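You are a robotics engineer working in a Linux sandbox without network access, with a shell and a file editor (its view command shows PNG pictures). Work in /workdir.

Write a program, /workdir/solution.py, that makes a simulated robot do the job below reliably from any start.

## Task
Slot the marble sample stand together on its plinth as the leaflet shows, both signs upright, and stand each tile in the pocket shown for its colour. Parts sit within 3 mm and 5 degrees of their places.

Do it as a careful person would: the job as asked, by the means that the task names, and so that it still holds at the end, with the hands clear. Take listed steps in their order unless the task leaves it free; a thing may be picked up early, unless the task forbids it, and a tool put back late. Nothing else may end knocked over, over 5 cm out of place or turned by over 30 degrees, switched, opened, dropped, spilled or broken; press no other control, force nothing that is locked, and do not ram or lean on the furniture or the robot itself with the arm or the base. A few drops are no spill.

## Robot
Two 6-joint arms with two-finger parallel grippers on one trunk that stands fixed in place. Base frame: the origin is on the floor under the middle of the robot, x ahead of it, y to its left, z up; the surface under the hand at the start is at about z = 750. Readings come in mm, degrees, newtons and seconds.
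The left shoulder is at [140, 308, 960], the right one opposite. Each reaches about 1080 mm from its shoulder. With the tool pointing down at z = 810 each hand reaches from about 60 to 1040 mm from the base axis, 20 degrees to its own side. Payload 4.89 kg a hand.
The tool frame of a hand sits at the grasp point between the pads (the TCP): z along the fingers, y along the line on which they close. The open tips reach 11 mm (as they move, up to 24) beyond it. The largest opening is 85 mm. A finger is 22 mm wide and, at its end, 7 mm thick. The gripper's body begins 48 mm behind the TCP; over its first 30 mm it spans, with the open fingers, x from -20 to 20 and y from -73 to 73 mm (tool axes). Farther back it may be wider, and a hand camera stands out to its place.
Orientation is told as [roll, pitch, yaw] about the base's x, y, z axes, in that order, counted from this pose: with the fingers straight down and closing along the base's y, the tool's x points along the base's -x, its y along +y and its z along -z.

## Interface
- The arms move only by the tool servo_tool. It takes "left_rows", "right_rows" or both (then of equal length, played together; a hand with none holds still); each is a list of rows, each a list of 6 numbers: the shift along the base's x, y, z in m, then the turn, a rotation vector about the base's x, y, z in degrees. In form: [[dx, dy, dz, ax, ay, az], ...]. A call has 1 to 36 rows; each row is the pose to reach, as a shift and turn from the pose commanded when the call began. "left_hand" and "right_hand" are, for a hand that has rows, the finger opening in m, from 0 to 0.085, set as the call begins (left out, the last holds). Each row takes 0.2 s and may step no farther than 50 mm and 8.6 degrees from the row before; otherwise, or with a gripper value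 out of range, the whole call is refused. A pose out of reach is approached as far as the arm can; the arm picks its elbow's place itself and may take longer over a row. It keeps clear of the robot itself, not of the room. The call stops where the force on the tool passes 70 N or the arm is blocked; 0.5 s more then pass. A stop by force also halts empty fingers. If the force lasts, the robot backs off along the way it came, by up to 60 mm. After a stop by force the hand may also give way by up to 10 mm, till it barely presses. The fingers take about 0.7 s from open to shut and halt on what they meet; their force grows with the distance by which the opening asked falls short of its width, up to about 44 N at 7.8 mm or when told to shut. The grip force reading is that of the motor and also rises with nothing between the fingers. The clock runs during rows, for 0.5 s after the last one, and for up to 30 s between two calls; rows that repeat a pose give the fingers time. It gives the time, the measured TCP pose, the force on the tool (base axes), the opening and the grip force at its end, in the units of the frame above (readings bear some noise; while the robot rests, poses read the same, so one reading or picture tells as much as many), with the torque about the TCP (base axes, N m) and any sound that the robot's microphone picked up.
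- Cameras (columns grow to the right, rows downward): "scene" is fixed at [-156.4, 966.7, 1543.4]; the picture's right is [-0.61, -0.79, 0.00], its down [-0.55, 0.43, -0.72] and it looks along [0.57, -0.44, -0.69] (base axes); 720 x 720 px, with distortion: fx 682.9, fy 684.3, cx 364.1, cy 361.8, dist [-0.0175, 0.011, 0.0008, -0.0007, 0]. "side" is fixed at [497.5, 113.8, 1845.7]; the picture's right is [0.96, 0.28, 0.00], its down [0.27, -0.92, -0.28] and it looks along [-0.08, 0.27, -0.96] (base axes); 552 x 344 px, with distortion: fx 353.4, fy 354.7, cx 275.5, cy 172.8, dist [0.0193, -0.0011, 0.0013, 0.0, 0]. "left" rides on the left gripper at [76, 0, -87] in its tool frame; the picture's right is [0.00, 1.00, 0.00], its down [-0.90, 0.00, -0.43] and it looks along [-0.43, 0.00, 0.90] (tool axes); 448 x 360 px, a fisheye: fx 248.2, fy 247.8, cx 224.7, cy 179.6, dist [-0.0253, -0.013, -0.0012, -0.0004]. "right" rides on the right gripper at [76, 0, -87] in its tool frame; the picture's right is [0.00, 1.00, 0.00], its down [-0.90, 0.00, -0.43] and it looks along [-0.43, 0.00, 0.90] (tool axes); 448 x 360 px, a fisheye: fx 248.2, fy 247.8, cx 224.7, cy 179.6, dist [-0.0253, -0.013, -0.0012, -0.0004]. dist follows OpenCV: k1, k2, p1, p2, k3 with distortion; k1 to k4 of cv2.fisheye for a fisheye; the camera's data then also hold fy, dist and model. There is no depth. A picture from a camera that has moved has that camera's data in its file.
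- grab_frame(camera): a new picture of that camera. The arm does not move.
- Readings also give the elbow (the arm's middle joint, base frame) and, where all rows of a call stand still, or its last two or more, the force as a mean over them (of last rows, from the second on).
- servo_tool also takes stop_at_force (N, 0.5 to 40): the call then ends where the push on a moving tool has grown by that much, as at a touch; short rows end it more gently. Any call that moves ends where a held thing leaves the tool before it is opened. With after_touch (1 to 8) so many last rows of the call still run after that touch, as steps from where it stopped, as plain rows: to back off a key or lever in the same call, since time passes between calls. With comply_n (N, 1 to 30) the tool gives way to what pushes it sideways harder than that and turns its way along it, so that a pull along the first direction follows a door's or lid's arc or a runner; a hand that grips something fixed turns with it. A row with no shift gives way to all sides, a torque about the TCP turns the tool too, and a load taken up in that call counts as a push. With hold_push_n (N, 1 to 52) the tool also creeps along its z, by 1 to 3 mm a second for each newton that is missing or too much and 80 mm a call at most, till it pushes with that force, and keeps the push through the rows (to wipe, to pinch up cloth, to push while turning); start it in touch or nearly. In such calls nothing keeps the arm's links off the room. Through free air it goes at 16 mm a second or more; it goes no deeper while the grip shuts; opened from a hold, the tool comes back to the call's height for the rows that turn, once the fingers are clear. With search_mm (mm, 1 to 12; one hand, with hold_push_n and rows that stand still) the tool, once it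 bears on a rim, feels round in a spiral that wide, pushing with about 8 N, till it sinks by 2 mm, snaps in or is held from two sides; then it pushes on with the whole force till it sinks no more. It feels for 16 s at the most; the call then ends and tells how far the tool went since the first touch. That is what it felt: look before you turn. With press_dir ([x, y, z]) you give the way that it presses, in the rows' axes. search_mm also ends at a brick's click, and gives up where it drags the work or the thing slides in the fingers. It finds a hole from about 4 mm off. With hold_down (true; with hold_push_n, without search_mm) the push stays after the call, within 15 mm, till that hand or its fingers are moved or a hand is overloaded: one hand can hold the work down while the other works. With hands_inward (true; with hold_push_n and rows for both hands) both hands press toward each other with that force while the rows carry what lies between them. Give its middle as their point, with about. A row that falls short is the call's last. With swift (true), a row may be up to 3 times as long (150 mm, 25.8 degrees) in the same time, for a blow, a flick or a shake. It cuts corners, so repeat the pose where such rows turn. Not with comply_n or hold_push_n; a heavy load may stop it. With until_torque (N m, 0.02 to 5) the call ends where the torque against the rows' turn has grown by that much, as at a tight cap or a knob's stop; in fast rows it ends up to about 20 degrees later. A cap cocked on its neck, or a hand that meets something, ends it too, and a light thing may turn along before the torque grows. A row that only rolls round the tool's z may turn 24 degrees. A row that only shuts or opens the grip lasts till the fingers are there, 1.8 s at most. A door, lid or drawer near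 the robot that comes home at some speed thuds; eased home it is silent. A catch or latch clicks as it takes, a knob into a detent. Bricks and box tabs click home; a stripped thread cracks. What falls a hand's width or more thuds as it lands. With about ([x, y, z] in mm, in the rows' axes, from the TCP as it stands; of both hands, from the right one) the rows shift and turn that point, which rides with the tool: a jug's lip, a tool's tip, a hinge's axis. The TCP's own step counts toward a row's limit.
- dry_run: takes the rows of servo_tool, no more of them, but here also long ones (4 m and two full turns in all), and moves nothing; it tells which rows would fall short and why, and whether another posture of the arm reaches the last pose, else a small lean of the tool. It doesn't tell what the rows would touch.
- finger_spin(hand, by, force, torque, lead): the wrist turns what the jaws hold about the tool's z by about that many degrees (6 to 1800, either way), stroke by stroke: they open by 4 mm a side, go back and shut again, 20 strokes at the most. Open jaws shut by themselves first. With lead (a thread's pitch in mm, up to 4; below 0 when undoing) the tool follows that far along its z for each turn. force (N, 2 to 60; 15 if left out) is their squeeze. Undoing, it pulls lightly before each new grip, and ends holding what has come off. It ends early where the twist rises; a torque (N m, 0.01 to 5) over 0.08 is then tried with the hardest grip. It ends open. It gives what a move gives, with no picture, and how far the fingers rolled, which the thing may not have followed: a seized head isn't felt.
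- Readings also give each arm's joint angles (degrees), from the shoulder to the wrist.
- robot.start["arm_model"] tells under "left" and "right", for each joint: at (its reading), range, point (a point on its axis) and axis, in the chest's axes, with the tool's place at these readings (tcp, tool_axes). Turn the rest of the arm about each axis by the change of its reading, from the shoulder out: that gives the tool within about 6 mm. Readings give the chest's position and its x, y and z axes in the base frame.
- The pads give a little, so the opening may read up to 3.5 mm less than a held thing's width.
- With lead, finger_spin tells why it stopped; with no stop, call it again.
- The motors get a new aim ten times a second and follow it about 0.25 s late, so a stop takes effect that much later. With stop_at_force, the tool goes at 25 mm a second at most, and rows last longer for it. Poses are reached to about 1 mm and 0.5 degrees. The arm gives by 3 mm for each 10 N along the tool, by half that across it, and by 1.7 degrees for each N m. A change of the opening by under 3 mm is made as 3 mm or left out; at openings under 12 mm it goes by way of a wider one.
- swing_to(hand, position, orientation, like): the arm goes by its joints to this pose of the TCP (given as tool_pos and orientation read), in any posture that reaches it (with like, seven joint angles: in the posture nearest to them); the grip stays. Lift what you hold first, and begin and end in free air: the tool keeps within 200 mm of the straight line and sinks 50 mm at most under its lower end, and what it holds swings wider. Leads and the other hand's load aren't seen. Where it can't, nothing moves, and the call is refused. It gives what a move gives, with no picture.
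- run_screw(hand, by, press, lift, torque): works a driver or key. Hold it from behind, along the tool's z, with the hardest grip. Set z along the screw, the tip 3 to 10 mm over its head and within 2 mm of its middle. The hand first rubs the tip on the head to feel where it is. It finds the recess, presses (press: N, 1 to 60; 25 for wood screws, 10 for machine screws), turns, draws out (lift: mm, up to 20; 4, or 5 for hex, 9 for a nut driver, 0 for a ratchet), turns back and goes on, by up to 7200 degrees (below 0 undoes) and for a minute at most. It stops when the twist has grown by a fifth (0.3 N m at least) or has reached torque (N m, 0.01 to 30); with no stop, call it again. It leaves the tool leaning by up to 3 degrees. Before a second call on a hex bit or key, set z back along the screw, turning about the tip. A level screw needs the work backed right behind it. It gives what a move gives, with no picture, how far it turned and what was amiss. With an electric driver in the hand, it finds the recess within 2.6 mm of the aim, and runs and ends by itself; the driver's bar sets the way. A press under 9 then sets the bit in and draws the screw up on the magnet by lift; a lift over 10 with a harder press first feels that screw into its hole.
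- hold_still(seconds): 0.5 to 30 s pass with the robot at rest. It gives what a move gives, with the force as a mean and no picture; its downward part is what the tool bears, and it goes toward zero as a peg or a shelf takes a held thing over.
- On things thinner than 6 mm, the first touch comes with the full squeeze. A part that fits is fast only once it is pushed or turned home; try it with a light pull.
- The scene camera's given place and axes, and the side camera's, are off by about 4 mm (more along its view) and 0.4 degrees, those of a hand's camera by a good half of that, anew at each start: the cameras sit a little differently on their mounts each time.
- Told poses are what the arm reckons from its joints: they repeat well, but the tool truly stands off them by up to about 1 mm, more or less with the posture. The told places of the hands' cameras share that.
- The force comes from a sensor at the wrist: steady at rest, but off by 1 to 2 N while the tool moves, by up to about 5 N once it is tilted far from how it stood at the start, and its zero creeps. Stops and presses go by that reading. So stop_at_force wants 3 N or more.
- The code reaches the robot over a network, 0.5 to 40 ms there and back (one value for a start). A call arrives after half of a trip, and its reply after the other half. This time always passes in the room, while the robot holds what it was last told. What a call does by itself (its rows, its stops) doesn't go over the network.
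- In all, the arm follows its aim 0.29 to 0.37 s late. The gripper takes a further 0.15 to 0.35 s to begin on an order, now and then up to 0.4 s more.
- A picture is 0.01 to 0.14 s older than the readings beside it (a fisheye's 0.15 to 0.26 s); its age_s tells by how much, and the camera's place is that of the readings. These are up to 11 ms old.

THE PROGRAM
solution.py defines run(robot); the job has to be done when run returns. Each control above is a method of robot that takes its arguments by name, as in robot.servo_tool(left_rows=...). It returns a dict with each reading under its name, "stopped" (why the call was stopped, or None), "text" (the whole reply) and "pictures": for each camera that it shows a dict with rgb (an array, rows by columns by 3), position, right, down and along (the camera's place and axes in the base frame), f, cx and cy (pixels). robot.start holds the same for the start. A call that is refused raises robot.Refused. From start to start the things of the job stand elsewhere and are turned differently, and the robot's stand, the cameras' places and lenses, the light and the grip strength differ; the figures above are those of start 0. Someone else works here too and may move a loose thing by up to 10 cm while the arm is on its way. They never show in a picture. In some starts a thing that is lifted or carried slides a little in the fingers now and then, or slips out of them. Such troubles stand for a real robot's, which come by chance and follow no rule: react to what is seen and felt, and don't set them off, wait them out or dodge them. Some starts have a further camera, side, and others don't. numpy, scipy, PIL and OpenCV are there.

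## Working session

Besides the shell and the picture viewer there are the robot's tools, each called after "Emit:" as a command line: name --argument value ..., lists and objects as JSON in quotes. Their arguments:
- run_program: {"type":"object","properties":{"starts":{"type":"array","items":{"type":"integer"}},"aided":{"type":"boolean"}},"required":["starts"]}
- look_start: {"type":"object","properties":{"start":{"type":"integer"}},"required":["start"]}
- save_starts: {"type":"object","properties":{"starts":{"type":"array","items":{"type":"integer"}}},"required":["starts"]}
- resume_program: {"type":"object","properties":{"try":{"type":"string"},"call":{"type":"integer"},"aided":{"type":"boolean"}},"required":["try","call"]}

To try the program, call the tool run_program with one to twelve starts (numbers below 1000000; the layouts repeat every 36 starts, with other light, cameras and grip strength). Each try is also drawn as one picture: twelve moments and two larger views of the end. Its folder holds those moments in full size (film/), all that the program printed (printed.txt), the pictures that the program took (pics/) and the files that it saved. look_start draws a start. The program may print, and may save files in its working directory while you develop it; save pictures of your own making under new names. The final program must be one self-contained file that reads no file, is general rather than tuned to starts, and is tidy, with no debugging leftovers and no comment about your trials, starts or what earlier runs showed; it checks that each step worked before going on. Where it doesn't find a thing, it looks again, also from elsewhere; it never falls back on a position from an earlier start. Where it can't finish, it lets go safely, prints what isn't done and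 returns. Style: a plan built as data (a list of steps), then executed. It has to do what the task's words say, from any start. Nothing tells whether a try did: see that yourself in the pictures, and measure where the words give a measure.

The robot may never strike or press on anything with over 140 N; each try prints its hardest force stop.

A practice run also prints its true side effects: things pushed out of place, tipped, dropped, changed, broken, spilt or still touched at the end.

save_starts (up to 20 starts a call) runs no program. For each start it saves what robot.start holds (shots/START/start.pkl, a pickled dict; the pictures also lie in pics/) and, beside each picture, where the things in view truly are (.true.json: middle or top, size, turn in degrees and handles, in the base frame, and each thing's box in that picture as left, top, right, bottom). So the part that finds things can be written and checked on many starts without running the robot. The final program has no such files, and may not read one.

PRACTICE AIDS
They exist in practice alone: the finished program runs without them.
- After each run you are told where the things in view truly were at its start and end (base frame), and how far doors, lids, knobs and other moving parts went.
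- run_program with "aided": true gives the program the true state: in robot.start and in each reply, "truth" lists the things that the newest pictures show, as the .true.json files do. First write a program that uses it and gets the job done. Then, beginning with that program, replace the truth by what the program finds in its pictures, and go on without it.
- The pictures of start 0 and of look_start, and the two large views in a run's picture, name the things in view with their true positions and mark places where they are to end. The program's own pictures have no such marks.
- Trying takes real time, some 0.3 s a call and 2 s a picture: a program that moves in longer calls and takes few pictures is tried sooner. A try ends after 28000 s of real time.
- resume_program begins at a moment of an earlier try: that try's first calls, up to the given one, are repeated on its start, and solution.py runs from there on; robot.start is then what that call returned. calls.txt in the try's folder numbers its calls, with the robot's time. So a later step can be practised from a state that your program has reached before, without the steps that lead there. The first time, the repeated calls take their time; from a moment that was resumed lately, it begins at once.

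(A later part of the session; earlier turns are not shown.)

```bash
cd /workdir; cat src/f_scout.py
```

```text
# ---------------------------------------------------------------- finding things

LOOSE = np.array([3, 3, 2, 3, 3, 3])
LEVEL = np.array([3, 3, 0.3, 0.05, 0.05, 3])
MOUNTED = np.array([2.5, 2, 3.5, 0.25, 0.25, 0.25])
UNCALIBRATED = np.array([3, 3, 3, 0.4, 0.4, 1])
AS_SEEN = np.array([1.5, 1.5, 0.8, 0.15, 0.15, 0.5])
AS_SETTLED = np.array([1, 1, 0.1, 0.05, 0.05, 0.5])
AS_EXPECTED = np.array([0.3, 0.3, 0.1, 0.05, 0.05, 0.2])
GRIPPED = np.array([0.6, 0.3, 0.6, 0.4, 0.5, 0.4])
SEATED = np.array([0.35, 0.35, 0.02, 0.02, 0.02, 0.15])
CONVINCING, PLAUSIBLE, DOUBTFUL = 0.55, 0.45, 0.35
TOO_CLOSE = 90.0
SURFACES = (0, TRAY_TOP - TRAY_SLOT, TRAY_TOP, PLINTH_TOP)
ANY_HEIGHT = 10 * SURFACES + tuple(range(0, 130, 3))


def grid(step, count):
    return [(x, y, 0) for x, y in itertools.product(step * np.arange(-count, count + 1), repeat=2)]


def ring(middle, radius, count):
    return [middle + radius * turn(360 * k / count * Z) @ X for k in range(count)]


def searches(kind, fallen):
    """The attitudes, heights and leans in which to look for a kind of thing; a rail may have toppled off its tray."""
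    if fallen:
        return [(kind.rests, SURFACES, 0), (kind.rests, ANY_HEIGHT, 50)]
    if kind is RAIL:
        return [(kind.rests[:2], kind.levels, 0), (kind.rests[:2], kind.levels, 20)]
    return [(kind.rests[:1], kind.levels, 0)]


class Scout:
    """Finds things in pictures and keeps the world up to date."""

    def __init__(self, world):
        self.world, self.vouched = world, None

    def freedom(self, thing):
        return LOOSE if thing.kind.holds or thing.kind is LEAFLET else LEVEL

    def surroundings(self, thing):
        return [thing] + [other for other in self.world.things if other is not thing and other.near(thing, 150)]

    def judge(self, thing, views, freedom):
        """Fits a guess to the pictures and tells how well they bear it out, from 0 to 1."""
        near = self.surroundings(thing)
        support, length = refine(views, near, {thing: freedom}, (3, 2, 1.5, 1.5))[thing]
        colours, areas = surface(thing, views, near)
        thing.shown = np.median(colours, axis=0)
        if thing.kind.holds and thing.parent is None:
            thing.local = self.world.unsunk(thing)
        return support * length / (length + 30) * np.average(likeness(colours, thing.kind.colour), weights=areas) ** 0.4

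    def settle(self, part, views):
        """Fits a loose part to the pictures, resting flat unless they speak against that."""
        def fit(pose, freedom, bonus):
            part.local = pose
            merit = self.judge(part, views, freedom)
            return merit + bonus, merit, part.local, freedom

        fits = [(part.pose, LOOSE, 0)] + [(flat, LEVEL, 0.12) for flat in self.world.resting(part)]
        _, merit, pose, freedom = max((fit(*start) for start in fits), key=lambda result: result[0])
        along = np.eye(3)[part.kind.shape.size[:2].argmax()]
        fits = [fit(pose @ frame(shift * along), freedom, -0.02) for shift in (-15, -10, -5, 5, 10, 15)
                if part.kind.shape is not TILE_SHAPE]
        _, merit, part.local, _ = max([(merit, merit, pose, freedom)] + fits, key=lambda result: result[0])

    def sightings(self, kind, views, around, radius, fallen):
        """Guesses at things of a kind that are not known yet, each with its merit; fallen ones may lie in any way."""
        world, found = self.world, []
        taken = [thing for thing in world.things if thing.kind.colour == kind.colour]
        wide = [(rests, np.add(heights, world.table), lean, (around, radius))
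                for rests, heights, lean in searches(kind, fallen)]
        narrow = [([max(kind.attitudes, key=lambda rest: rest[2, :3] @ was.pose[2, :3])],
                   was.heights.min() + np.arange(-14, 25, 2), 12, (was.centre, 40))
                  for part in world.parts if part.kind is kind and not part.known for was in [part.last_seen] if was]
        for rests, heights, lean, where in wide + narrow:
            scored = [pair for rest in rests
                      for pair in Finder(kind, rest, views, heights, world.random, taken, lean).search(*where)]
            guesses = [Thing('guess', kind, pose)
                       for score, pose in sorted(scored, key=lambda pair: -pair[0]) if score > 0.15]
            guesses = [guess for guess in guesses if not world.overlaps(guess, world.things, 8)]
            found += [(self.judge(guess, views, self.freedom(guess)), guess)
                      for guess in guesses[:4 * min(len(rests), 2)]]
        return [(merit, guess) for merit, guess in found
                if not world.overlaps(guess, world.things, 6) and (not fallen or world.bears(guess))]

    def find(self, wanted, regions, fallen=False):
        """Looks for the wanted things that are not known; each region is pictures, a spot and a radius round it."""
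        kinds = dict.fromkeys(thing.kind for thing in wanted if not thing.known)
        seen = [sighting for kind in kinds for region in regions for sighting in self.sightings(kind, *region, fallen)]
        known = {thing: copy.copy(thing) for thing in wanted if thing.known}
        taken = list(known.values())
        for merit, guess in sorted(seen, key=lambda sighting: -sighting[0]):
            places, filled = (sum(thing.kind.shape is guess.kind.shape for thing in group) for group in (wanted, taken))
            needed = PLAUSIBLE if guess.kind in (LEAFLET, *TRAYS) else CONVINCING
            if merit > needed and filled < places and not self.world.overlaps(guess, taken, 6 if fallen else 2.5):
                taken.append(guess)
        if len(taken) > len(known):
            costs = [[colour_gap(guess.shown, thing.kind.colour) ** 2 - (known.get(thing) is guess)
                      if guess.kind.shape is thing.kind.shape else 1e6 for thing in wanted] for guess in taken]
            for thing in wanted:
                thing.local = None
            for i, j in zip(*linear_sum_assignment(costs)):
                wanted[j].local, wanted[j].shown = taken[i].pose, taken[i].shown
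            return self.find(wanted, regions, fallen)
        return all(thing.known for thing in wanted)

    def forget_absent(self, things, views):
        """Forgets those of the things that ought to show plainly in the pictures and don't, and gives them."""
        things = [thing for thing in things
                  if all(np.linalg.norm(view.eye - thing.centre) > TOO_CLOSE for view in views)]
        fits = refine(views, self.world.things, {thing: AS_EXPECTED for thing in things}, (1.5, 1.5)) if things else {}
        absent = [thing for thing in things if fits[thing][0] < 0.2 and fits[thing][1] > 150]
        for thing in absent:
            thing.forget()
        return absent

    def views_of(self, spot, heading, distance=320, slant=0.3, arms=None):
        """Two pictures of a spot, from opposite sides."""
        aside = slant * turn(heading * Z) @ X
        views = [self.world.inspect(spot, distance, arms, sight=unit(sign * aside - Z)) for sign in (-1, 1)]
        return [view for view in views if view]

    def look_closely(self, part, heading=0.0):
        """Fits a loose part to two more pictures, of its faces if it stands; tells whether they bear it out."""
        x, y, z = part.pose[:3, part.kind.shape.size.argmin()]
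        close = self.views_of(part.centre, heading if abs(z) > 0.7 else np.degrees(np.arctan2(y, x)), 240, 0.5)
        part.pictures = part.pictures + close
        self.settle(part, part.pictures)
        return self.judge(part, close, AS_SEEN) > PLAUSIBLE

    def seek(self, around):
        """Looks for lost parts at a spot, then round it, then all over the work; a closer look must bear out each find."""
        world = self.world
        around = np.array([*around[:2], world.table + 20])
        beside = np.array(ring(around, 170, 6))
        spots = [around, around, *beside[world.inland(beside) > -60],
                 *(thing.centre for thing in (*world.trays, world.plinth) if thing.known)]
        heading = world.random.uniform(0, 180)
        for k, spot in enumerate(spots):
            views = self.views_of(spot, heading + 90 * k)
            self.forget_absent(world.loose + [tray for tray in world.trays if tray.known], views)
            lost = [part for part in world.unfitted if not part.known]
            self.find(world.trays, [(views, spot, 250)])
            self.find(world.unfitted, [(views, spot, 250)], fallen=True)
            for part in (part for part in lost if part.known):
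                part.pictures = views
                if not self.look_closely(part, heading + 90 * k + 90):
                    part.local = None
                    continue
                for other in world.loose:
                    if (other not in lost and other.near(part, 20)
                            and self.judge(other, part.pictures, AS_EXPECTED) < PLAUSIBLE):
                        other.forget()
                if part.kind in (PLATE, HEADER):
                    self.read_sign(part)
            if world.surveyed or world.late:
                return

    def read_sign(self, sign):
        """Settles which edge of a sign is its top: the outline hardly tells, but the lettering is in the upper half."""
        world, (length, thickness, height) = self.world, sign.kind.shape.size
        side = np.sign(sign.pose[:3, 1] @ (world.nearest(sign.centre).base + 1000 * Z - sign.centre))
        view = world.inspect(sign.centre, 190, sight=unit(-side * sign.pose[:3, 1] - 0.7 * Z)) or sign.pictures[-1]
        self.judge(sign, [view], AS_SEEN)
        rows = height * np.array([0.25, 0.3, 0.35, 0.65, 0.7, 0.75])[:, None]
        spots = np.stack(np.broadcast_arrays(length * np.linspace(-0.35, 0.35, 50), side * thickness / 2, rows),
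                         axis=-1)
        brightness = view.colours(view.project(apply(sign.pose, spots))).mean(axis=2)
        lower, upper = np.abs(np.diff(brightness)).reshape(2, -1).mean(axis=1)
        if lower > upper * (1 + 0.3 * sign.pose[2, 2]):
            sign.local = sign.local @ frame(height * Z, turn(180 * Y))

    def best_fit(self, kind, view, poses, shifts, freedom):
        """The pose that suits one picture best, of those reached from some poses with some shifts in their own axes."""
        guesses = [Thing('guess', kind, pose @ frame(shift)) for pose in poses for shift in shifts]

        def support(guess):
            return refine([view], [guess], {guess: freedom}, (3, 2, 1.5, 1.5))[guess][0]

        return max(guesses, key=support).pose

    def adjust(self, views):
        """Fits the cameras' mounts and all that is known to the pictures at once."""
        freedom = {thing: self.freedom(thing) for thing in self.world.things}
        self.world.plinth.local[2, 3] = self.world.table
        refine(views, list(freedom), freedom | {view.camera: MOUNTED / 3 for view in views}, (3, 2, 1.5, 1.5))

    def calibrate(self, arm, views):
        """Finds how the hand's camera sits and what colour cast it has, from its pictures of the plinth."""
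        plinth, corners = self.world.plinth, PLINTH.shape.corners
        poses = [shifted(plinth.pose, rise * Z) for rise in (-10, -5, 0, 5, 10)]
        seen = [inverse(view.pose) @ self.best_fit(PLINTH, view, poses, grid(4, 3), UNCALIBRATED) for view in views]
        doubts = np.concatenate([MOUNTED, LEVEL / (10 if self.world.working else 1)])

        def changed(change):
            return [frame(pose[:3, 3] + part[:3], turn(part[3:]) @ pose[:3, :3])
                    for pose, part in zip((CAMERA_MOUNT, plinth.pose), (change * doubts).reshape(2, 6))]

        def errors(change):
            mount, pose = changed(change)
            misses = [apply(view.tool @ mount @ local, corners) - apply(pose, corners)
                      for view, local in zip(views, seen)]
            return np.concatenate([np.ravel(misses * np.array([1, 1, 0.4])), change])

        arm.camera.local, plinth.local = changed(least_squares(errors, np.zeros(12)).x)
        gain = PLINTH.colour / np.median(surface(plinth, views, [plinth])[0], axis=0).clip(1)
        arm.balance, arm.calibrated = np.clip(gain / gain.mean(), 0.8, 1.25), True
        for view in views:
            view.rgb *= np.float32(arm.balance)

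    def overview(self, arm, spot, rolls=(-60, 70), distance=430):
        views = [self.world.inspect(spot, distance, [arm], roll=roll) for roll in rolls]
        return [view for view in views if view]

    def find_plinth(self):
        """Finds the plinth, first where the fixed cameras show it; gives the pictures that the hand took of it."""
        world, pictures = self.world, self.world.robot.start['pictures']
        middle = np.array([600, 0, world.table])
        scored = [pair for name in ('scene', 'side') if name in pictures for pair in
                  Finder(PLINTH, PLINTH.rests[0], [View(pictures[name])], [world.table],
                         world.random).search(middle, 900)[:1]]
        for spot in [pose[:3, 3] for score, pose in scored if score > 0.25] + [middle + y * Y for y in (0, 350, -350)]:
            arm = world.nearest(spot)
            views = self.overview(arm, spot)
            seen = [sighting for view in views for sighting in self.sightings(PLINTH, [view], spot, 350, False)]
            merit, guess = max(seen, key=lambda sighting: sighting[0], default=(0, None))
            if merit > DOUBTFUL:
                world.plinth.local = guess.pose
                self.calibrate(arm, views)
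                world.plinth.local = None
                if self.find([world.plinth], [(views, spot, 350)]):
                    return views
                arm.camera.local, arm.balance, arm.calibrated = CAMERA_MOUNT, np.ones(3), False
        raise Trouble('the plinth is not to be seen')

    def wooden_patches(self, views):
        """The middles of the two places round the plinth that look most like a tray."""
        steps = np.arange(-560.0, 561, 10)
        offsets = np.stack(np.broadcast_arrays(steps[:, None], steps, TRAY_TOP - PLINTH_TOP / 2), axis=-1)
        wood, seen = np.zeros((2, len(steps), len(steps)))
        for view in views:
            pixels = view.project(self.world.plinth.centre + offsets)
            wood += view.framed(pixels) * likeness(view.colours(pixels), TRAYS[0].colour)
            seen += view.framed(pixels)
        wood = cv2.GaussianBlur(wood / np.maximum(seen, 1), (0, 0), 7) * (np.linalg.norm(offsets, axis=-1) < 440)
        for _ in TRAYS:
            best = offsets[np.unravel_index(wood.argmax(), wood.shape)]
            wood[np.linalg.norm(offsets - best, axis=-1) < 330] = 0
            yield self.world.plinth.centre + best

    def survey(self):
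        """Finds the plinth, the leaflet, the trays and the parts."""
        world = self.world
        world.face_ahead()
        views = self.find_plinth()
        world.keep_to_work()
        centre, regions = world.plinth.centre, []
        for spot in [None, *ring(centre, 130, 4)]:
            views += [] if spot is None else self.overview(world.nearest(centre), spot, [0])
            if self.find([world.leaflet], [(views, centre, 480)]):
                break
        else:
            raise Trouble('the leaflet is not to be seen')
        for spot in sorted(self.wooden_patches(views), key=lambda spot: not world.nearest(spot).calibrated):
            arm = world.nearest(spot)
            if not arm.calibrated:
                own = self.overview(arm, centre)
                self.calibrate(arm, own)
                views += own
            close = self.views_of(spot, 90 + np.degrees(np.arctan2(*(spot - centre)[1::-1])), arms=[arm])
            regions.append((views[:2] + close, spot, 280))
            views += close
        self.adjust(views)
        self.find(world.parts, regions)
        self.find(world.trays, [(pictures, spot, 120) for pictures, spot, _ in regions])
        for _, spot, _ in regions:
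            if not world.surveyed:
                self.seek(spot)
        for arm in sorted(world.working, key=lambda arm: arm is world.nearest(centre)):
            views += self.overview(arm, centre, (75, -75), 215)
        self.adjust(views)
        for part in world.loose:
            part.pictures = [view for view in views if view.framed(view.project(part.centre))]
            self.settle(part, part.pictures)

    def read_leaflet(self):
        """The colours of the tiles in the leaflet's view from above, in rows from the front."""
        world, leaflet, names = self.world, self.world.leaflet, list(TILES)
        cells = CHART_SCALE * np.array([[(x + along, y + SIDE_Y, 0) for along in (-12, -6, 0, 6, 12)]
                                        for y, _ in SEATS for x in POCKETS_X])
        for distance, aside in ((240, 0), (280, 0.3), (280, -0.3), (330, 0)):
            spot = leaflet.pose[:3, 3]
            view = world.inspect(spot, distance, sight=unit(aside * leaflet.pose[:3, 0] - leaflet.pose[:3, 2] - Z))
            if view is None:
                continue
            found = Finder(LEAFLET, LEAFLET.rests[0], [view], [world.table + LEAFLET_FOOT],
                           world.random).search(leaflet.centre, 150)
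            leaflet.put(self.best_fit(LEAFLET, view, [leaflet.pose] + [pose for _, pose in found[:2]], grid(6, 1),
                                      LOOSE))
            colours = np.median(view.colours(view.project(apply(leaflet.pose, cells))), axis=1)
            gaps = np.array([[colour_gap(colour, TILES[name].colour) for name in names] for colour in colours])
            cell, order = linear_sum_assignment(gaps ** 2)
            if np.count_nonzero(gaps.argmin(axis=1) == order) >= 8 and gaps[cell, order].max() < 6:
                return np.take(names, order).reshape(len(SEATS), -1).tolist()
        raise Trouble('the leaflet cannot be read')

    def find_missing(self):
        for part in self.world.unfitted:
            if not part.known and part.last_seen is not None:
                self.seek(part.last_seen.centre)

    def confirm(self, part, views):
        """Fits a loose part to new pictures too; the last one must show that neither it nor a neighbour has gone."""
        self.settle(part, part.pictures + views)
        self.judge(part, views, AS_SETTLED)
        gone = self.forget_absent([other for other in self.world.loose if other is not part and other.near(part, 30)],
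                                  views[-1:])
        support, length = refine(views[-1:], self.surroundings(part), {part: AS_EXPECTED}, (2, 1.5, 1.5))[part]
        if support < DOUBTFUL and (length > 60 or len(views) == 1):
            part.forget()
            gone.append(part)
        if gone:
            raise Changed(f'the {gone[-1].name} is not where it was')

    def fit_stand(self, views, pose):
        """Fits the plinth, from this pose on, and the parts on it to the pictures; tells how well they match."""
        world = self.world
        world.plinth.local = frame((*pose[:2, 3], world.table), turn(np.degrees(np.arctan2(*pose[1::-1, 0])) * Z))
        fits = refine(views, world.things, {world.plinth: AS_SEEN} | {part: SEATED for part in world.fitted})
        supports, lengths = np.transpose([fits[thing] for thing in (world.plinth, *world.fitted)])
        return supports @ lengths / (lengths.sum() + 30)

    def follow_stand(self, view):
        """Fits the stand to the picture; if it does not show there, it is looked for from above."""
        world, plinth = self.world, self.world.plinth
        before, layout = plinth.pose, [part.local for part in world.fitted]

        def merit(views, pose):
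            for part, local in zip(world.fitted, layout):
                part.local = local
            return self.fit_stand(views, pose)

        if merit([view], before) > DOUBTFUL or self.vouched == len(layout):
            return
        views = self.views_of(plinth.centre, world.random.uniform(0, 180))
        found = Finder(PLINTH, PLINTH.rests[0], views, [world.table], world.random).search(plinth.centre, 200)
        guesses = [before @ frame(shift) for shift in grid(6, 1)] + [pose @ turned for _, pose in found
                                                                     for turned in (np.eye(4),
                                                                                    frame(rotation=turn(180 * Z)))]
        if merit(views, max(guesses, key=lambda pose: merit(views, pose))) < DOUBTFUL:
            plinth.local = before
        if max(gap(plinth.pose, before)) < 3:
            self.vouched = len(layout)
        raise Changed('the stand did not show where it was expected')

    def follow_held(self, view, part):
        """Fits the held part to the picture: as it was gripped, unless it shows clearly that it has slid or swung."""
        gripped, pads, near = part.local, frame((0, 0, tip_reach(part.parent.holding) - 10)), self.surroundings(part)
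        down = -part.parent.pose[2, :3] * (1, 0, 1)
        ways = np.array([[*4 * down, 0, 0, 0], [*np.cross(pads[:3, 3], np.radians(2 * Y)), *2 * Y]])
        part.shown = np.median(surface(part, [view], near)[0], axis=0).clip(1)

        def fit(pose, freedom, radii):
            part.local = pose
            support, length = refine([view], near, {part: freedom}, radii)[part]
            distance, angle = gap(part.local @ inverse(gripped) @ pads, pads)
            return support * length / (length + 30) - 0.006 * distance - 0.012 * angle, part.local

        slides = [shifted(pads, slide * down) @ frame(rotation=turn(angle * Y)) @ inverse(pads) @ gripped
                  for slide, angle in itertools.product((-5, 0, 5, 10, 15), (-10, -5, 0, 5, 10))]
        loose, slid = max((fit(pose, np.diag(GRIPPED ** 2) + ways.T @ ways, (7, 4, 2, 1.5, 1.5)) for pose in slides),
                          key=lambda pair: pair[0])
        firm, part.local = fit(gripped, GRIPPED, (3, 2, 1.5, 1.5))
        if loose > max(firm + 0.08, 0.4):
            part.local = slid
        return max(loose, firm)

    def check_seat(self, step, views):
        """Whether the step's part shows at its place, not caught on a rim, in these pictures and any doubtful ones."""
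        world, part, expected, fits = self.world, step.part, step.part.local, []
        part.pictures = part.pictures + views
        for rises in [(0, 0)] + [ends for rim in step.rims for ends in ((rim, rim), (0, rim), (rim, 0))]:
            part.local = nudged(expected, step.points, np.outer(rises, Z))
            merit = self.judge(part, part.pictures, LOOSE / 2)
            distance, angle = gap(*(pose @ frame(part.kind.shape.centre) for pose in (part.local, step.place)))
            fits.append((merit, distance < 2.5 and angle < 4))
        merit, seated = max(fits, key=lambda fit: fit[0] + 0.02 * fit[1])
        part.local = expected
        if seated and merit > DOUBTFUL:
            part.pictures = []
            self.fit_stand(views, world.plinth.pose)
        return not part.pictures

    def seated(self, step, view=None):
        """Checks a part that has been let go, from other sides if need be; one that is not seated has to be found again."""
        world, part = self.world, step.part
        face = part.pose[:3, part.kind.shape.size.argmin()]
        face = face * np.sign(face @ (part.centre - world.nearest(part.centre).base))
        looks = (world.inspect(part.centre, 220, sight=unit(turn(angle * Z) @ face * 0.7 - Z))
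                 for angle in (0, 180, 60))
        for view in filter(None, itertools.chain([view], looks)):
            self.follow_stand(view)
            if self.check_seat(step, [view]):
                return True
        part.forget()
        return False
```

```bash
cd /workdir; cat src/i_work.py src/j_run.py src/h_plan.py; cat _sheet.py
```

```text
# ---------------------------------------------------------------- doing the steps

ABOVE, CAUGHT, SKIM = 3.0, 1.2, 2.0
HOPS = (0, 0.8, -0.8, 1.7, -1.7)
TRIES, FACE_ON, PRESS_DEPTH = 24, 40.0, 24.0


class Fitter:
    """Carries out the steps of a plan, and checks each before the next."""

    def __init__(self, world, scout):
        self.world, self.scout = world, scout

    def goal(self, step):
        """The step's place, shifted and turned with the parts that it bears on."""
        points = step.points
        shifts = np.array([apply(inverse(step.place) @ (other.part.local @ inverse(other.place) if other else np.eye(4))
                                 @ step.place, point) - point for other, point in step.bearings])
        return nudged(self.world.plinth.pose @ step.place, points, shifts * (1, 1, 0))

    def choose(self, step):
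        """The part to move next and its transfer: the easiest to take to the step's place, or one in its way."""
        world, goal = self.world, self.goal(step)
        held = [part for part in map(world.held, world.arms) if part]
        covering = [part for part in world.loose
                    if clearance(blocks(step.kind.shape.boxes, goal), part.solids, 80 * Z) < 3]
        wanted = covering or [part for part in world.loose if part.kind is step.kind]
        ready = len(held + covering) <= 1 and all(part.kind is step.kind for part in held + covering)

        def best(parts, fitting, askew=False):
            """Parts that have been lost come first, as they may lie where they will be in the way."""
            keep_off = [goal[:3, 3], *(other.centre for other in wanted)]
            options = [(Planner(world, part, (), askew).plan(goal, step.drops) if fitting else
                        Planner(world, part, keep_off, askew).aside(), part) for part in parts]
            return min((option for option in options if option[0]), default=None,
                       key=lambda option: (option[1].last_seen is None, option[0].cost))

        groups = (group for part in ([] if held else wanted) for pose in (part.pose, goal)[:1 + ready]
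                  for group in Planner(world, part).in_the_way(pose)[:3])
        option = best(held or wanted, ready) or next(filter(None, (best(group, False) for group in groups)), None)
        option = option or best(held or wanted, ready, askew=True)
        if option is None:
            for part in wanted:
                part.forget()
            raise Stuck(f'no way is found to take {step.label}')
        transfer, part = option
        if transfer.final:
            symmetry = inverse(goal) @ transfer.target
            part.local = part.local @ inverse(symmetry)
            transfer.hold, transfer.target = symmetry @ transfer.hold, goal
        return part, transfer

    def roomy_opening(self, arm, part, tool, width):
        """The opening that leaves most room between the part and its neighbours, for the way down or up."""
        fixed = self.world.obstacles(arm, part, parked=True)
        openings = [opening_for(width, spare) for spare in (4.5, 7, 10, 14, 19, 24)]
        rooms = np.minimum.accumulate([room_down(arm, tool, gripper(opening), part.heights.max(), fixed)
                                       for opening in openings])
        if rooms[0] < -1:
            raise Changed(f'there is no room for the hand at the {part.name}')
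        return max(zip(np.minimum(rooms + 1, (np.array(openings) - width) / 2).round(1), openings))[1]

    def clear_of(self, part, tool, opening):
        """The tool's pose raised till the fingers are just over the part."""
        return shifted(tool, stand_off(tool, gripper(opening), part.heights.max()))

    def seize(self, part, transfer, rows, opening):
        """Takes the open hand along the rows, feeling for obstacles, and shuts it on the part; goes back if that fails.

        Fingers that have only a low edge to take are set lightly on the surface first.
        """
        arm, start = transfer.arm, transfer.arm.aim
        try:
            arm.go(rows, opening, rest=1, stop_at_force=7)
            if part.parent is None and lowest(moved(gripper(transfer.width), arm.pose)) < part.heights.min() + 1.5:
                arm.go([shifted(arm.aim, -SKIM * Z)], rest=1)
            miss = inverse(arm.pose) @ part.pose @ transfer.hold
            arm.go([], max(transfer.width - 10, 0))
            if not -4.5 < arm.opening - transfer.width < 2:
                raise Trouble(f'the fingers did not close on the {part.name}')
        except Trouble:
            arm.missed.append(rows[-1])
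            arm.play([], opening)
            arm.play(line(arm.aim, start, 15))
            raise
        part.put(arm.pose @ frame(miss[:3, 3] * (1, 0, 1), turn(turn_of(miss) * Y)) @ inverse(transfer.hold), arm)
        arm.holding = arm.opening

    def pick(self, part, transfer):
        """Looks at the part twice on the way down, grips it and eases it up."""
        world, arm, views = self.world, transfer.arm, []
        for high in (True, False, None):
            grasp = part.pose @ transfer.hold
            opening = self.roomy_opening(arm, part, grasp, transfer.width)
            over = self.clear_of(part, grasp, opening)
            if high is not None:
                world.travel(arm, over, opening, stay_above=high)
                views.append(world.look(arm))
                self.scout.confirm(part, views)
        try:
            self.seize(part, transfer, line(arm.aim, over) + line(over, grasp, 5), opening)
        except Trouble:
            part.forget()
            raise
        arm.go([shifted(arm.aim, height * Z) for height in (2, 5, 9, 14)])
        self.draw_out(part)

    def draw_out(self, part):
        """If the held part is under a part of the stand, takes it aside to where it can rise."""
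        world, arm = self.world, part.parent
        if any(clearance(part.solids, other.solids, 200 * Z) < 2 for other in world.fitted):
            shifts = np.array([shift for radius in range(5, 90, 5) for shift in ring(np.zeros(3), radius, 16)])
            hand, fixed = np.vstack([gripper(round(arm.holding)),
                                     blocks(part.kind.shape.boxes, part.local)]), world.obstacles(arm)
            here, there = (arm.solids(shifted(arm.aim, share * shifts), hand) for share in (0, 1))
            free = (clearance(here, fixed, shifts) > min(clearance(here[0], fixed),
                                                         1) - 0.5) & (clearance(there, fixed, 200 * Z) > 4)
            if free.any():
                arm.go(line(arm.aim, shifted(arm.aim, shifts[free.argmax()]), 5))

    def hand_over(self, part, transfer):
        """Holds the part out, lets the other hand take it, and draws back."""
        world, giver, taker = self.world, part.parent, transfer.onward.arm
        world.travel(giver, transfer.target @ inverse(part.local))
        self.scout.follow_held(world.look(giver), part)
        grasp, opening = part.pose @ transfer.onward.hold, opening_for(transfer.onward.width, HAND_OVER_SPARE)
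        world.travel(taker, grasp @ frame(-BACK_OFF * Z), opening, alone=False)
        self.seize(part, transfer.onward, line(taker.aim, grasp, 5), opening)
        part.doubt = LAST_RESORT
        giver.go([], opening_for(giver.holding, 10))
        giver.go(line(giver.aim, giver.aim @ frame(-BACK_OFF * Z), 15))

    def bring(self, part, goal, height, to_stand):
        """Takes the held part to a height over its goal, looking twice; goal gives the pose as it is known by then."""
        arm = part.parent
        for high in (True, False):
            planned = goal() @ inverse(part.local)
            self.world.travel(arm, shifted(planned, (height + 2) * Z), stay_above=high)
            view = self.world.look(arm)
            self.scout.follow_held(view, part)
            if to_stand:
                self.scout.follow_stand(view)
            if max(gap(goal() @ inverse(part.local), planned)) > 4:
                raise Changed(f'the {part.name} has slid, or its place has moved')

    def resisted(self, arm, unloaded, points):
        """How far the arm gives at these points under the push that it feels."""
        force, moment = arm.force - unloaded[0], arm.moment - unloaded[1]
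        return (0.3 * force[2] + np.cross(np.radians(1.7 * moment), points - arm.pose[:3, 3])[:, 2]).max()

    def insert(self, step, part, drop):
        """Lowers the held part past each rim; where it catches, it is rocked about, then set on a little aside.

        Gives the height at which it is stuck, or None if it has gone in.
        """
        arm, goal, points = part.parent, self.goal(step), step.points
        shifts, unloaded = np.tile((step.rims[0] + ABOVE) * Z, (2, 1)), (arm.force, arm.moment)

        def tool(shifts):
            return nudged(goal, points, shifts) @ inverse(part.local)

        def pass_gate(rim, depth, ends):
            lowered = np.isin(range(2), ends)[:, None]
            circles = [radius * turn(45 * k * Z) @ X for radius in (1.6, 2.6) for k in range(8)]
            for hop in HOPS:
                over, under = (np.where(lowered, shifts * (1, 1, 0) + height * Z, shifts) + hop * X
                               for height in (rim + ABOVE, max(rim - depth, drop)))
                start = over if hop else np.minimum(over, shifts)
                lift = [tool(over - hop * X), tool(over)] if hop else []
                for rows in (lift + [tool(start)] + line(tool(start), tool(under), 2),
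                             [tool(under + lowered * circle) for circle in circles] + [tool(under)]):
                    arm.go(rows, rest=2)
                    if self.resisted(arm, unloaded, apply(goal, points[ends])) < CAUGHT:
                        shifts[:] = under
                        return True
            return False

        both = np.argsort(np.linalg.norm(apply(part.local, points), axis=1))
        groups = [both] if step.bearings[0][0] is step.bearings[1][0] else [both[:1], both[1:]]
        for rim in step.rims:
            if not all(pass_gate(rim, depth, ends) for depth, ends in [(3, ends) for ends in groups] + [(5.5, both)]):
                arm.go(line(arm.aim, tool(shifts * (1, 1, 0) + (rim + 1) * Z), 2), rest=2)
                return rim
        arm.go(line(arm.aim, tool(shifts * (1, 1, 0) + (drop or -0.5) * Z), 2), rest=2)
        return None

    def let_go(self, part, pose, parent=None):
        arm = part.parent
        try:
            opening = self.roomy_opening(arm, part, arm.aim, arm.holding)
        except Changed:
            opening = opening_for(arm.holding)
        arm.go([], opening)
        part.put(pose, parent)
        arm.go(line(arm.aim, self.clear_of(part, arm.aim, opening), 10), rest=2)
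        arm.settle()

    def set_down(self, part, target):
        """Puts the held part on the bare table."""
        arm = part.parent
        self.bring(part, lambda: target, 8, to_stand=False)
        arm.play(line(arm.aim, shifted(target, -3 * Z) @ inverse(part.local), 1), rest=2, stop_at_force=3)
        self.let_go(part, target)

    def put(self, step, part, drop):
        arm = part.parent
        self.bring(part, lambda: self.goal(step), step.rims[0] + ABOVE + 2, to_stand=True)
        stuck = self.insert(step, part, drop)
        self.scout.follow_held(self.world.look(arm), part)
        distance, angle = gap(part.pose, shifted(self.goal(step), (stuck or drop) * Z))
        if stuck == step.rims[0] or distance > 5 or angle > 5:
            arm.go(line(arm.aim, shifted(arm.aim, (step.rims[0] + 12 - (stuck or drop)) * Z), 3))
            part.doubt += 10
            raise Trouble(f'{step.label} does not go in')
        step.part = part
        self.let_go(part, self.goal(step), self.world.plinth)

    def fallen_in(self, step):
        """The loose part that lies in the step's place or, if it is a tile, is wedged in its pocket; or None."""
        goal, middle = self.goal(step), frame(step.kind.shape.centre)
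        limits = (10, 20) if step.kind.shape is TILE_SHAPE else (2.5, 4)
        for part, symmetry in itertools.product(self.world.loose, step.kind.symmetries):
            if (part.kind is step.kind and part.heights.min() < goal[2, 3] + step.rims[-1] - 5
                    and np.less(gap(part.pose @ symmetry @ middle, goal @ middle), limits).all()):
                return part
        return None

    def press_home(self, step, part):
        """Presses with shut fingers on the raised end of a wedged part: slowly, then more briskly till it gives."""
        world, goal, planner = self.world, self.goal(step), Planner(self.world, part)
        end = apply(part.pose, part.kind.shape.corners)[np.argsort(part.heights)[-2:]].mean(axis=0)
        rise, inward = end[2] - goal[2, 3] - part.kind.shape.size[2], unit((part.centre - end) * (1, 1, 0))
        if rise < 5:
            return
        rotations = [goal[:3, :3] @ turn(tilt) @ turn(yaw * Z) @ TOOL_DOWN for tilt in grid(12, 1) for yaw in (-90, 90)]
        tools = frame(end - rise * Z, np.array(rotations)) @ frame(-tip_reach(0) * Z)
        rooms = {arm: room_down(arm, tools, gripper(0), end[2], planner.fixed[arm], 5) for arm in world.working}
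        costs = {arm: planner.strain(arm, tools) + WORST * (room < -1) - room / 5 for arm, room in rooms.items()}
        arm = min(costs, key=lambda arm: costs[arm].min())
        home = tools[costs[arm].argmin()]
        if costs[arm].min() > LAST_RESORT:
            raise NoWay(f'there is no room to press on the {part.name}')
        over, deep = shifted(home, (rise + 8) * Z), shifted(home, (rise - PRESS_DEPTH) * Z)
        world.travel(arm, over, 0)
        for pace in (3, 11, 35, 35):
            arm.play(line(arm.aim, shifted(deep, 4 * inward), pace) + [deep], rest=2)
            sunk = arm.pose[2, 3] < home[2, 3] + 3
            arm.go(line(arm.aim, over, 8), rest=2)
            if sunk:
                return

    def recover(self):
        """After trouble, finds out whether the hands still hold their parts."""
        for arm in self.world.arms:
            part = self.world.held(arm)
            if part:
                arm.play([], rest=2)
                if arm.opening < arm.holding - 2:
                    part.forget()

    def carry(self, step):
        """Makes the next transfer that the step needs; if that fits its part, it may give a picture of it."""
        part, transfer = self.choose(step)
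        if part.parent is None:
            self.pick(part, transfer)
        if transfer.onward:
            self.hand_over(part, transfer)
            transfer = transfer.onward
        if transfer.final:
            self.put(step, part, transfer.drop)
            return self.world.look(transfer.arm) if transfer.width > FACE_ON else None
        if transfer.target is not None:
            self.set_down(part, transfer.target)
            if not self.scout.look_closely(part):
                part.forget()
        return None

    def advance(self, step):
        """Brings the step on by one move; tells whether it is done and checked."""
        world, view = self.world, None
        if step.part not in world.fitted:
            self.scout.find_missing()
            part = self.fallen_in(step)
            if part and step.pressings and not any(map(world.held, world.arms)):
                step.pressings -= 1
                self.press_home(step, part)
                step.part = part
                part.put(self.goal(step), world.plinth)
            else:
                view = self.carry(step)
        if step.part in world.fitted and not self.scout.seated(step, view):
            raise Trouble('it does not sit in its place')
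        return step.part in world.fitted

    def fit(self, step):
        """Works at a step till it is done; being stuck uses up the tries faster."""
        for arm in self.world.arms:
            arm.missed.clear()
        tries = TRIES
        while tries > 0 and not self.world.late:
            tries -= 1
            try:
                if self.advance(step):
                    return
            except Trouble as trouble:
                print(f'{step.label}: {trouble}')
                tries -= 5 * isinstance(trouble, Stuck)
                self.recover()
        step.part = None
        raise Trouble(f'{step.label} could not be fitted')

    def review(self, plan):
        """Looks over the finished stand, and gives the steps to check or do again; parts that bear others are left."""
        world, scout = self.world, self.scout
        back = world.plinth.pose[:3, 1]
        views = [world.inspect(world.plinth.centre + 60 * Z, 300, sight=unit(turn(angle * Z) @ back * 0.6 - Z))
                 for angle in (-50, 50)]
        views = [view for view in views if view]
        scout.fit_stand(views, world.plinth.pose)
        bearing = {other for step in plan for other, _ in step.bearings}
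        return [step for step in plan if not scout.check_seat(step, views) and step not in bearing]

    def withdraw(self):
        """Sets down what is still held and takes the hands away."""
        world = self.world
        for arm in world.arms:
            part = world.held(arm)
            for spot in Planner(world, part).bare_spots() if part else []:
                try:
                    self.set_down(part, shifted(part.pose, spot - (*part.centre[:2], part.heights.min())))
                    break
                except Trouble:
                    self.recover()
                    if not world.held(arm):
                        break
        for arm in sorted(world.arms, key=lambda arm: gap(arm.aim, arm.home)[0]):
            try:
                world.park(arm)
            except Trouble as trouble:
                print(trouble)
def run(robot):
    world = World(robot)
    scout = Scout(world)
    fitter, plan = Fitter(world, scout), []
    try:
        scout.survey()
        plan = make_plan(scout.read_leaflet())
        for step in plan:
            fitter.fit(step)
        for step in fitter.review(plan):
            fitter.fit(step)
    except Trouble as trouble:
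        print(trouble)
    fitter.withdraw()
    undone = [step.label for step in plan if step.part not in world.fitted]
    print('Not done: ' + (', '.join(undone) or 'the whole stand') if undone or not plan else 'The stand is complete.')
# ---------------------------------------------------------------- the plan


@dataclass(eq=False)
class Step:
    """One part to fit. Its place is told from the plinth; rims are the heights above it at which it can catch.

    It bears on the parts of earlier steps (or on the plinth, for None) at the two points given with them.
    It may be let go at one of the drops above its place; should it fall in, it may be pressed home so many times.
    """
    label: str
    kind: Kind
    place: np.ndarray
    rims: tuple
    bearings: tuple
    drops: tuple = (0,)
    pressings: int = 3
    part: Thing = None

    @property
    def points(self):
        return np.array([point for _, point in self.bearings])


def make_plan(colours):
    """The steps in the leaflet's order; colours holds the tiles' names in rows from the front."""
    foot = PLINTH_TOP - SIDE_SLOT
    plate = Step('the brass plate', PLATE, frame((0, PLATE_Y, PLINTH_TOP - PLATE_SLOT)), (PLATE_SLOT,),
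                 ((None, -40 * X), (None, 40 * X)))
    sides = [Step(f'the {name} side', SIDE, frame((x, SIDE_Y, foot)), (SIDE_SLOT,), ((None, -60 * Y), (None, 60 * Y)))
             for name, x in (('left', -SIDE_X), ('right', SIDE_X))]
    on_sides = ((sides[0], -SIDE_X * X), (sides[1], SIDE_X * X))
    rails = [Step(f'the {name} rail', RAIL, frame((0, SIDE_Y + y, foot + z - NOTCH)), (2 * NOTCH, NOTCH), on_sides)
             for name, (y, z) in zip(('front', 'middle', 'back'), SEATS)]
    header = Step('the header sign', HEADER, frame((0, SIDE_Y + FORK[0], foot + FORK[1] - NOTCH)),
                  (SIDE.shape.size[2] - FORK[1] + NOTCH, NOTCH), on_sides)
    tiles = [Step(f'the {row[k]} tile', TILES[row[k]], rail.place @ frame((POCKETS_X[k], 0, RAIL.shape.size[2] - POCKET)),
                  (POCKET,), ((rail, -25 * X), (rail, 25 * X)), drops=(0, 4, 8))
             for rail, row in zip(rails[::-1], colours[::-1]) for k in (0, 2, 1)]
    return [plate, *sides, *rails, header, *tiles]
import sys,glob,numpy as np
from PIL import Image,ImageDraw
fs=sorted(glob.glob(f'runs/{sys.argv[1]}/pics/*.png'),key=lambda f:int(f.split('/')[-1].split('_')[0])); a,b=int(sys.argv[2]),int(sys.argv[3]); n=int(sys.argv[4]) if len(sys.argv)>4 else 6
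fs=fs[a:b]; W,H=1792//n,1440//n; S=Image.new('RGB',(W*n,H*((len(fs)+n-1)//n)))
for k,f in enumerate(fs):
    im=Image.open(f).convert('RGB').resize((W,H)); ImageDraw.Draw(im).text((3,3),f'{a+k} '+f.split('/')[-1],fill='yellow'); S.paste(im,(k%n*W,k//n*H))
S.save('v/s.png')
```

```bash
cd /workdir; cat _41.py; sed -n 1,60p runs/032_start59/calls.txt | cut -c1-110 | head -30; grep -n "left the tool" runs/032_start59/calls.txt | cut -c1-200; grep -n -A14 "def colour_gap\|def likeness\|def surface" src/d_vision.py; grep -n -B2 -A14 "^TILE" src/b_parts.py; python _sheet.py 032_start59 0 24
```

```text
from lib import *
import json
from PIL import Image
st=pickle.load(open('shots/41/start.pkl','rb')); w=World(FakeRobot(st)); sc=Scout(w)
def cam(p): return frame(p['position'],Rotation.from_matrix(np.transpose([p[k] for k in('right','down','along')])).as_matrix())
M={a.name:inverse(a.pose)@cam(st['pictures'][a.name]) for a in w.arms}
fs=sorted(glob.glob('runs/025_start41/pics/*.png'),key=lambda f:int(f.split('/')[-1].split('_')[0]))[4:]
def get(k):
    f=fs[k]; p=json.load(open(f[:-3]+'json')); p['rgb']=np.array(Image.open(f).convert('RGB')); a=w.arms['right' in f]
    a.pose=cam(p)@inverse(M[a.name]); a.opening=85; return View(p,a)
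if __name__=='__main__':
    it=iter(range(999))
    w.inspect=lambda *a,**k: get(next(it)); w.face_ahead=lambda:None
    os_=Scout.sightings
    def sightings(self,kind,views,around,radius,fallen):
        r=os_(self,kind,views,around,radius,fallen)
        name=[t.name for t in (w.plinth,w.leaflet,*w.trays,*w.parts) if t.kind is kind][0]
        if kind.shape is not TILE_SHAPE: print('  ',name,len(views),around.round(),[(round(m,2),g.centre.round(),g.shown.round()) for m,g in sorted(r,key=lambda x:-x[0])[:2]],flush=True)
        return r
    Scout.sightings=sightings
    def seek(spot):
        print('SEEK',[p.name for p in (*w.trays,*w.parts) if not p.known],[a.balance for a in w.arms],[inverse(CAMERA_MOUNT)@a.camera.local for a in w.arms])
        every=[w.plinth,w.leaflet,*w.trays,*w.parts]
        pickle.dump(dict(things=[(t.local,None) for t in every],arms=[(a.camera.local,a.balance,a.calibrated,a.pose,a.aim,a.opening) for a in w.arms]),open('/tmp/s41.pkl','wb')); sys.exit()
    sc.seek=seek; sc.survey(); print('no seek')
1 2.5 s servo_tool
2 5.0 s servo_tool
3 7.9 s servo_tool
4 7.9 s grab_frame
5 11.3 s servo_tool
6 14.2 s servo_tool
7 14.2 s grab_frame
8 23.1 s servo_tool
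9 23.1 s grab_frame
10 25.9 s servo_tool
11 25.9 s grab_frame
12 29.4 s servo_tool
13 32.4 s servo_tool
14 35.9 s servo_tool
15 35.9 s grab_frame
16 39.4 s servo_tool
17 41.8 s servo_tool
18 41.8 s grab_frame
19 49.9 s servo_tool
20 49.9 s grab_frame
21 52.7 s servo_tool
22 52.7 s grab_frame
23 76.8 s servo_tool
24 76.8 s grab_frame
25 80.7 s servo_tool
26 84.0 s servo_tool
27 84.0 s grab_frame
28 87.7 s servo_tool
29 88.5 s servo_tool
30 91.8 s servo_tool
125:def likeness(pixels, colour):
126-    """How well the pixels match a colour, from 0 to 1, under any likely light: warm from the side or cool from above."""
127-    washed_out, errors = (pixels.max(axis=-1) > 235) & (max(colour) > 130), []
128-    for lit in np.float32([colour, np.multiply(colour, (0.9, 1, 1.1)) + 10]):
129-        gain = np.clip(pixels @ lit / (lit @ lit), 0.38, 2.4)
130-        error = pixels - gain[..., None] * lit
131-        errors.append(dot(error, error) / (4 + np.where(washed_out, 0.2, 0.08) * gain * np.linalg.norm(lit)) ** 2)
132-    return np.exp(-0.5 * np.minimum(*errors)).astype(np.float32)
133-
134-
135-class Finder:
136-    """Scores and improves guesses at where a part rests in one attitude or, if it may lean, near that attitude.
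137-
138-    A guess holds the middle's x and y, the height of the lowest corner, the yaw, and the lean about x and y.
139-    """
--
368:def surface(thing, views, things):
369-    """The colours that the pictures show on the thing's faces, and the area of picture that each stands for."""
370-    solids = np.vstack([other.solids for other in things])
371-    points, normals = apply(thing.pose, thing.kind.shape.skin), thing.kind.shape.skin_normals @ thing.pose[:3, :3].T
372-    colours, areas = [np.zeros((1, 3))], [[1e-6]]
373-    for view in views:
374-        pixels, facing = view.project(points), dot(normals, unit(view.eye - points))
375-        shown = np.flatnonzero(view.framed(pixels) & (facing > 0.25) & (points[:, 2] > thing.floor))
376-        shown = shown[~hidden(np.vstack([solids, view.fingers]), view.eye, points[shown])]
377-        if len(shown):
378-            colours.append(view.colours(pixels[shown]))
379-            areas.append(facing[shown] * (view.focal[0] / np.linalg.norm(view.eye - points[shown], axis=1)) ** 2)
380-    return np.vstack(colours), np.concatenate(areas)
381-
382-
383:def colour_gap(a, b):
384-    """How far two colours are apart, with little regard to how brightly they are lit."""
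385-    ratio = np.log((np.maximum(a, 0) + 8) / np.add(b, 8))
386-    return np.hypot(ratio.mean() / 0.6, np.linalg.norm(ratio - ratio.mean()) / 0.1)
109-    holds=[(Y, [(x, 0, z) for x in (-85, -60, -35, 0, 35, 60, 85) for z in (18, 25, 32)]),
110-           (Z, [(x, y, 25) for x in (-88, -60, -30, 30, 60, 88) for y in (-8, -1.6, 1.6, 8)])])
111:TILE_SHAPE = Shape([standing((54, 12, 60))], step=2, rounding=0.38)
112:TILE_HOLDS = [(X, [(0, y, z) for y in (-3, 0, 3) for z in (12, 15, 24, 30, 36, 45, 48)]),
113-              (Y, [(0, 0, z) for z in (15, 30, 45)] + [(x, 0, 30) for x in (-12, 12)]),
114-              (Z, [(x, y, 30) for x in (-12, 0, 12) for y in (-3, 3)]),
115-              (Y, [(x, 0, z) for x in (-18, 18) for z in (6, 8, 52, 54)], 10)]
116:TILES = {name: Kind(TILE_SHAPE, colour, (X, Y, Z), TILE_HOLDS, IN_SLOT) for name, colour in {
117-    'white': (160, 145, 122), 'pink': (175, 125, 110), 'yellow': (165, 132, 36),
118-    'red': (112, 40, 26), 'green': (46, 90, 56), 'blue': (54, 74, 105),
119-    'orange': (150, 80, 25), 'purple': (82, 56, 86), 'black': (42, 41, 33)}.items()}
120-TRAYS = [Kind(Shape([standing((260, depth, TRAY_TOP))], step=6), colour=(125, 97, 55), flips=(Z,))
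121-         for depth in (298, 282)]
122-LEAFLET = Kind(leaflet_shape(), colour=(150, 132, 108), levels=(LEAFLET_FOOT,), stance=LEAFLET_LEAN * X)
123-
124-
125-@dataclass(eq=False)
126-class Thing:
127-    """A body with its pose, told from its parent: the plinth, a hand, or nothing for the base frame.
128-
129-    shown is the colour in which it was last seen; pictures show it where it lies now; doubt counts against its grip.
130-    """
```

View /workdir/v/s.png

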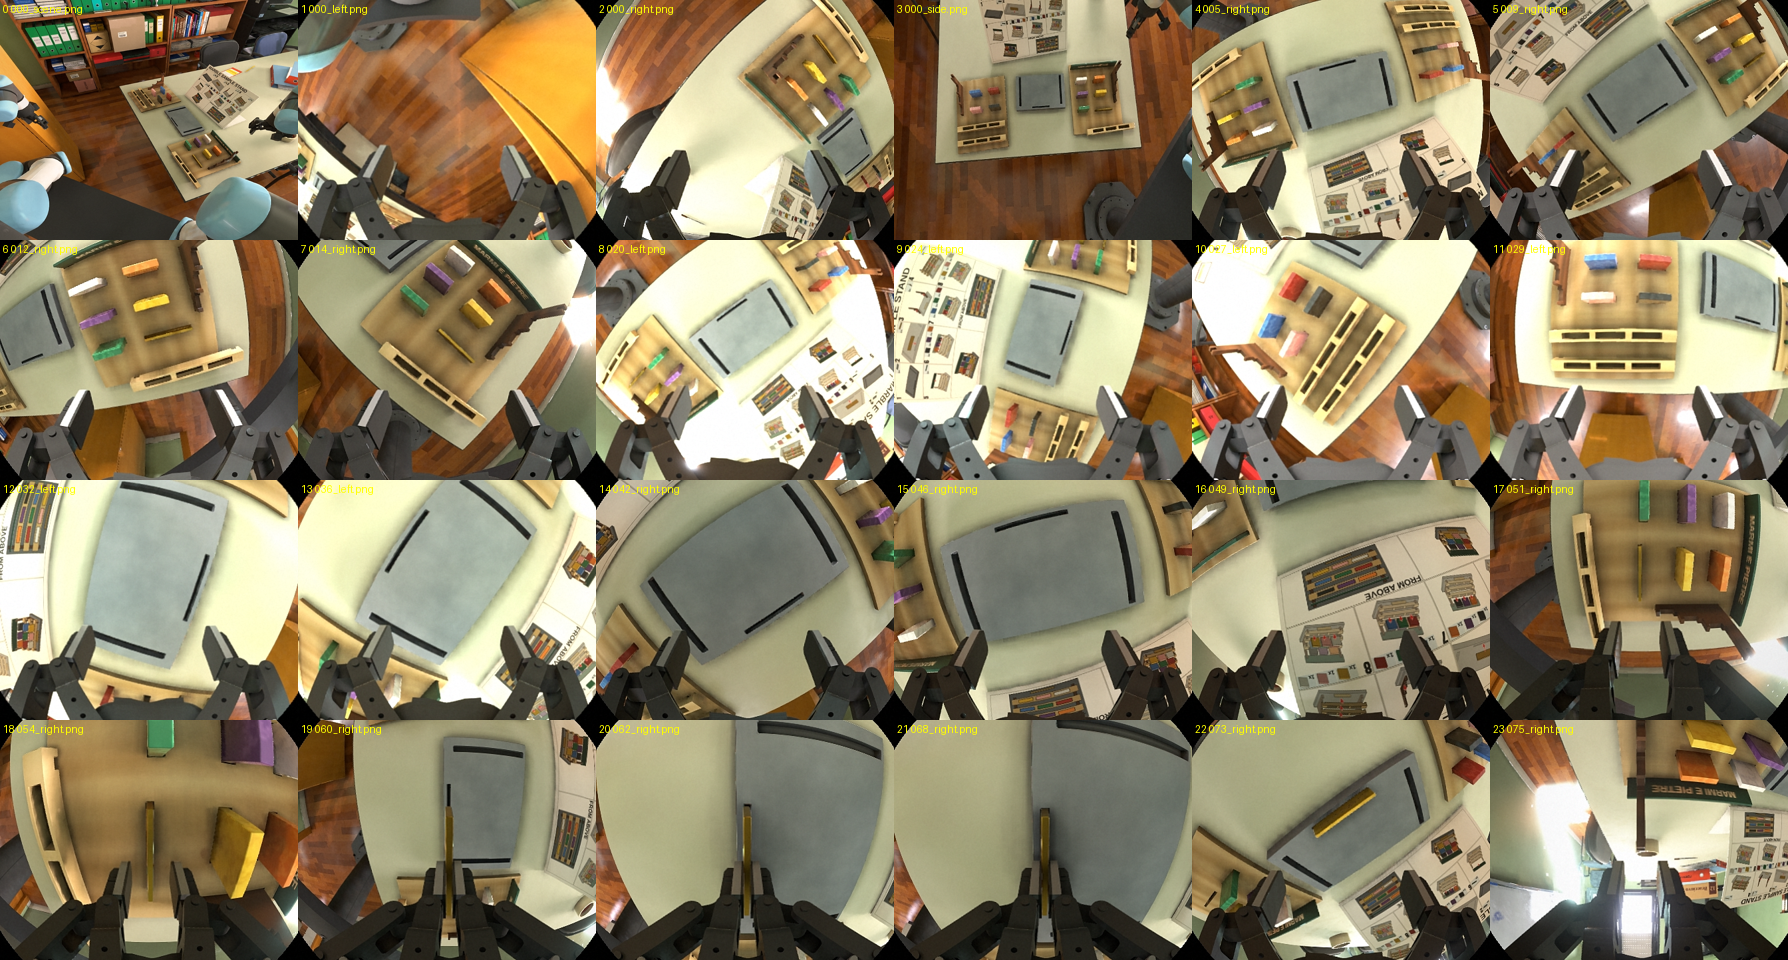

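```bash
cd /workdir; python _sheet.py 032_start59 84 140 8; cp v/s.png v/s1.png; python _sheet.py 032_start59 140 196 8; cp v/s.png v/s2.png
```

```text
(no output)
```

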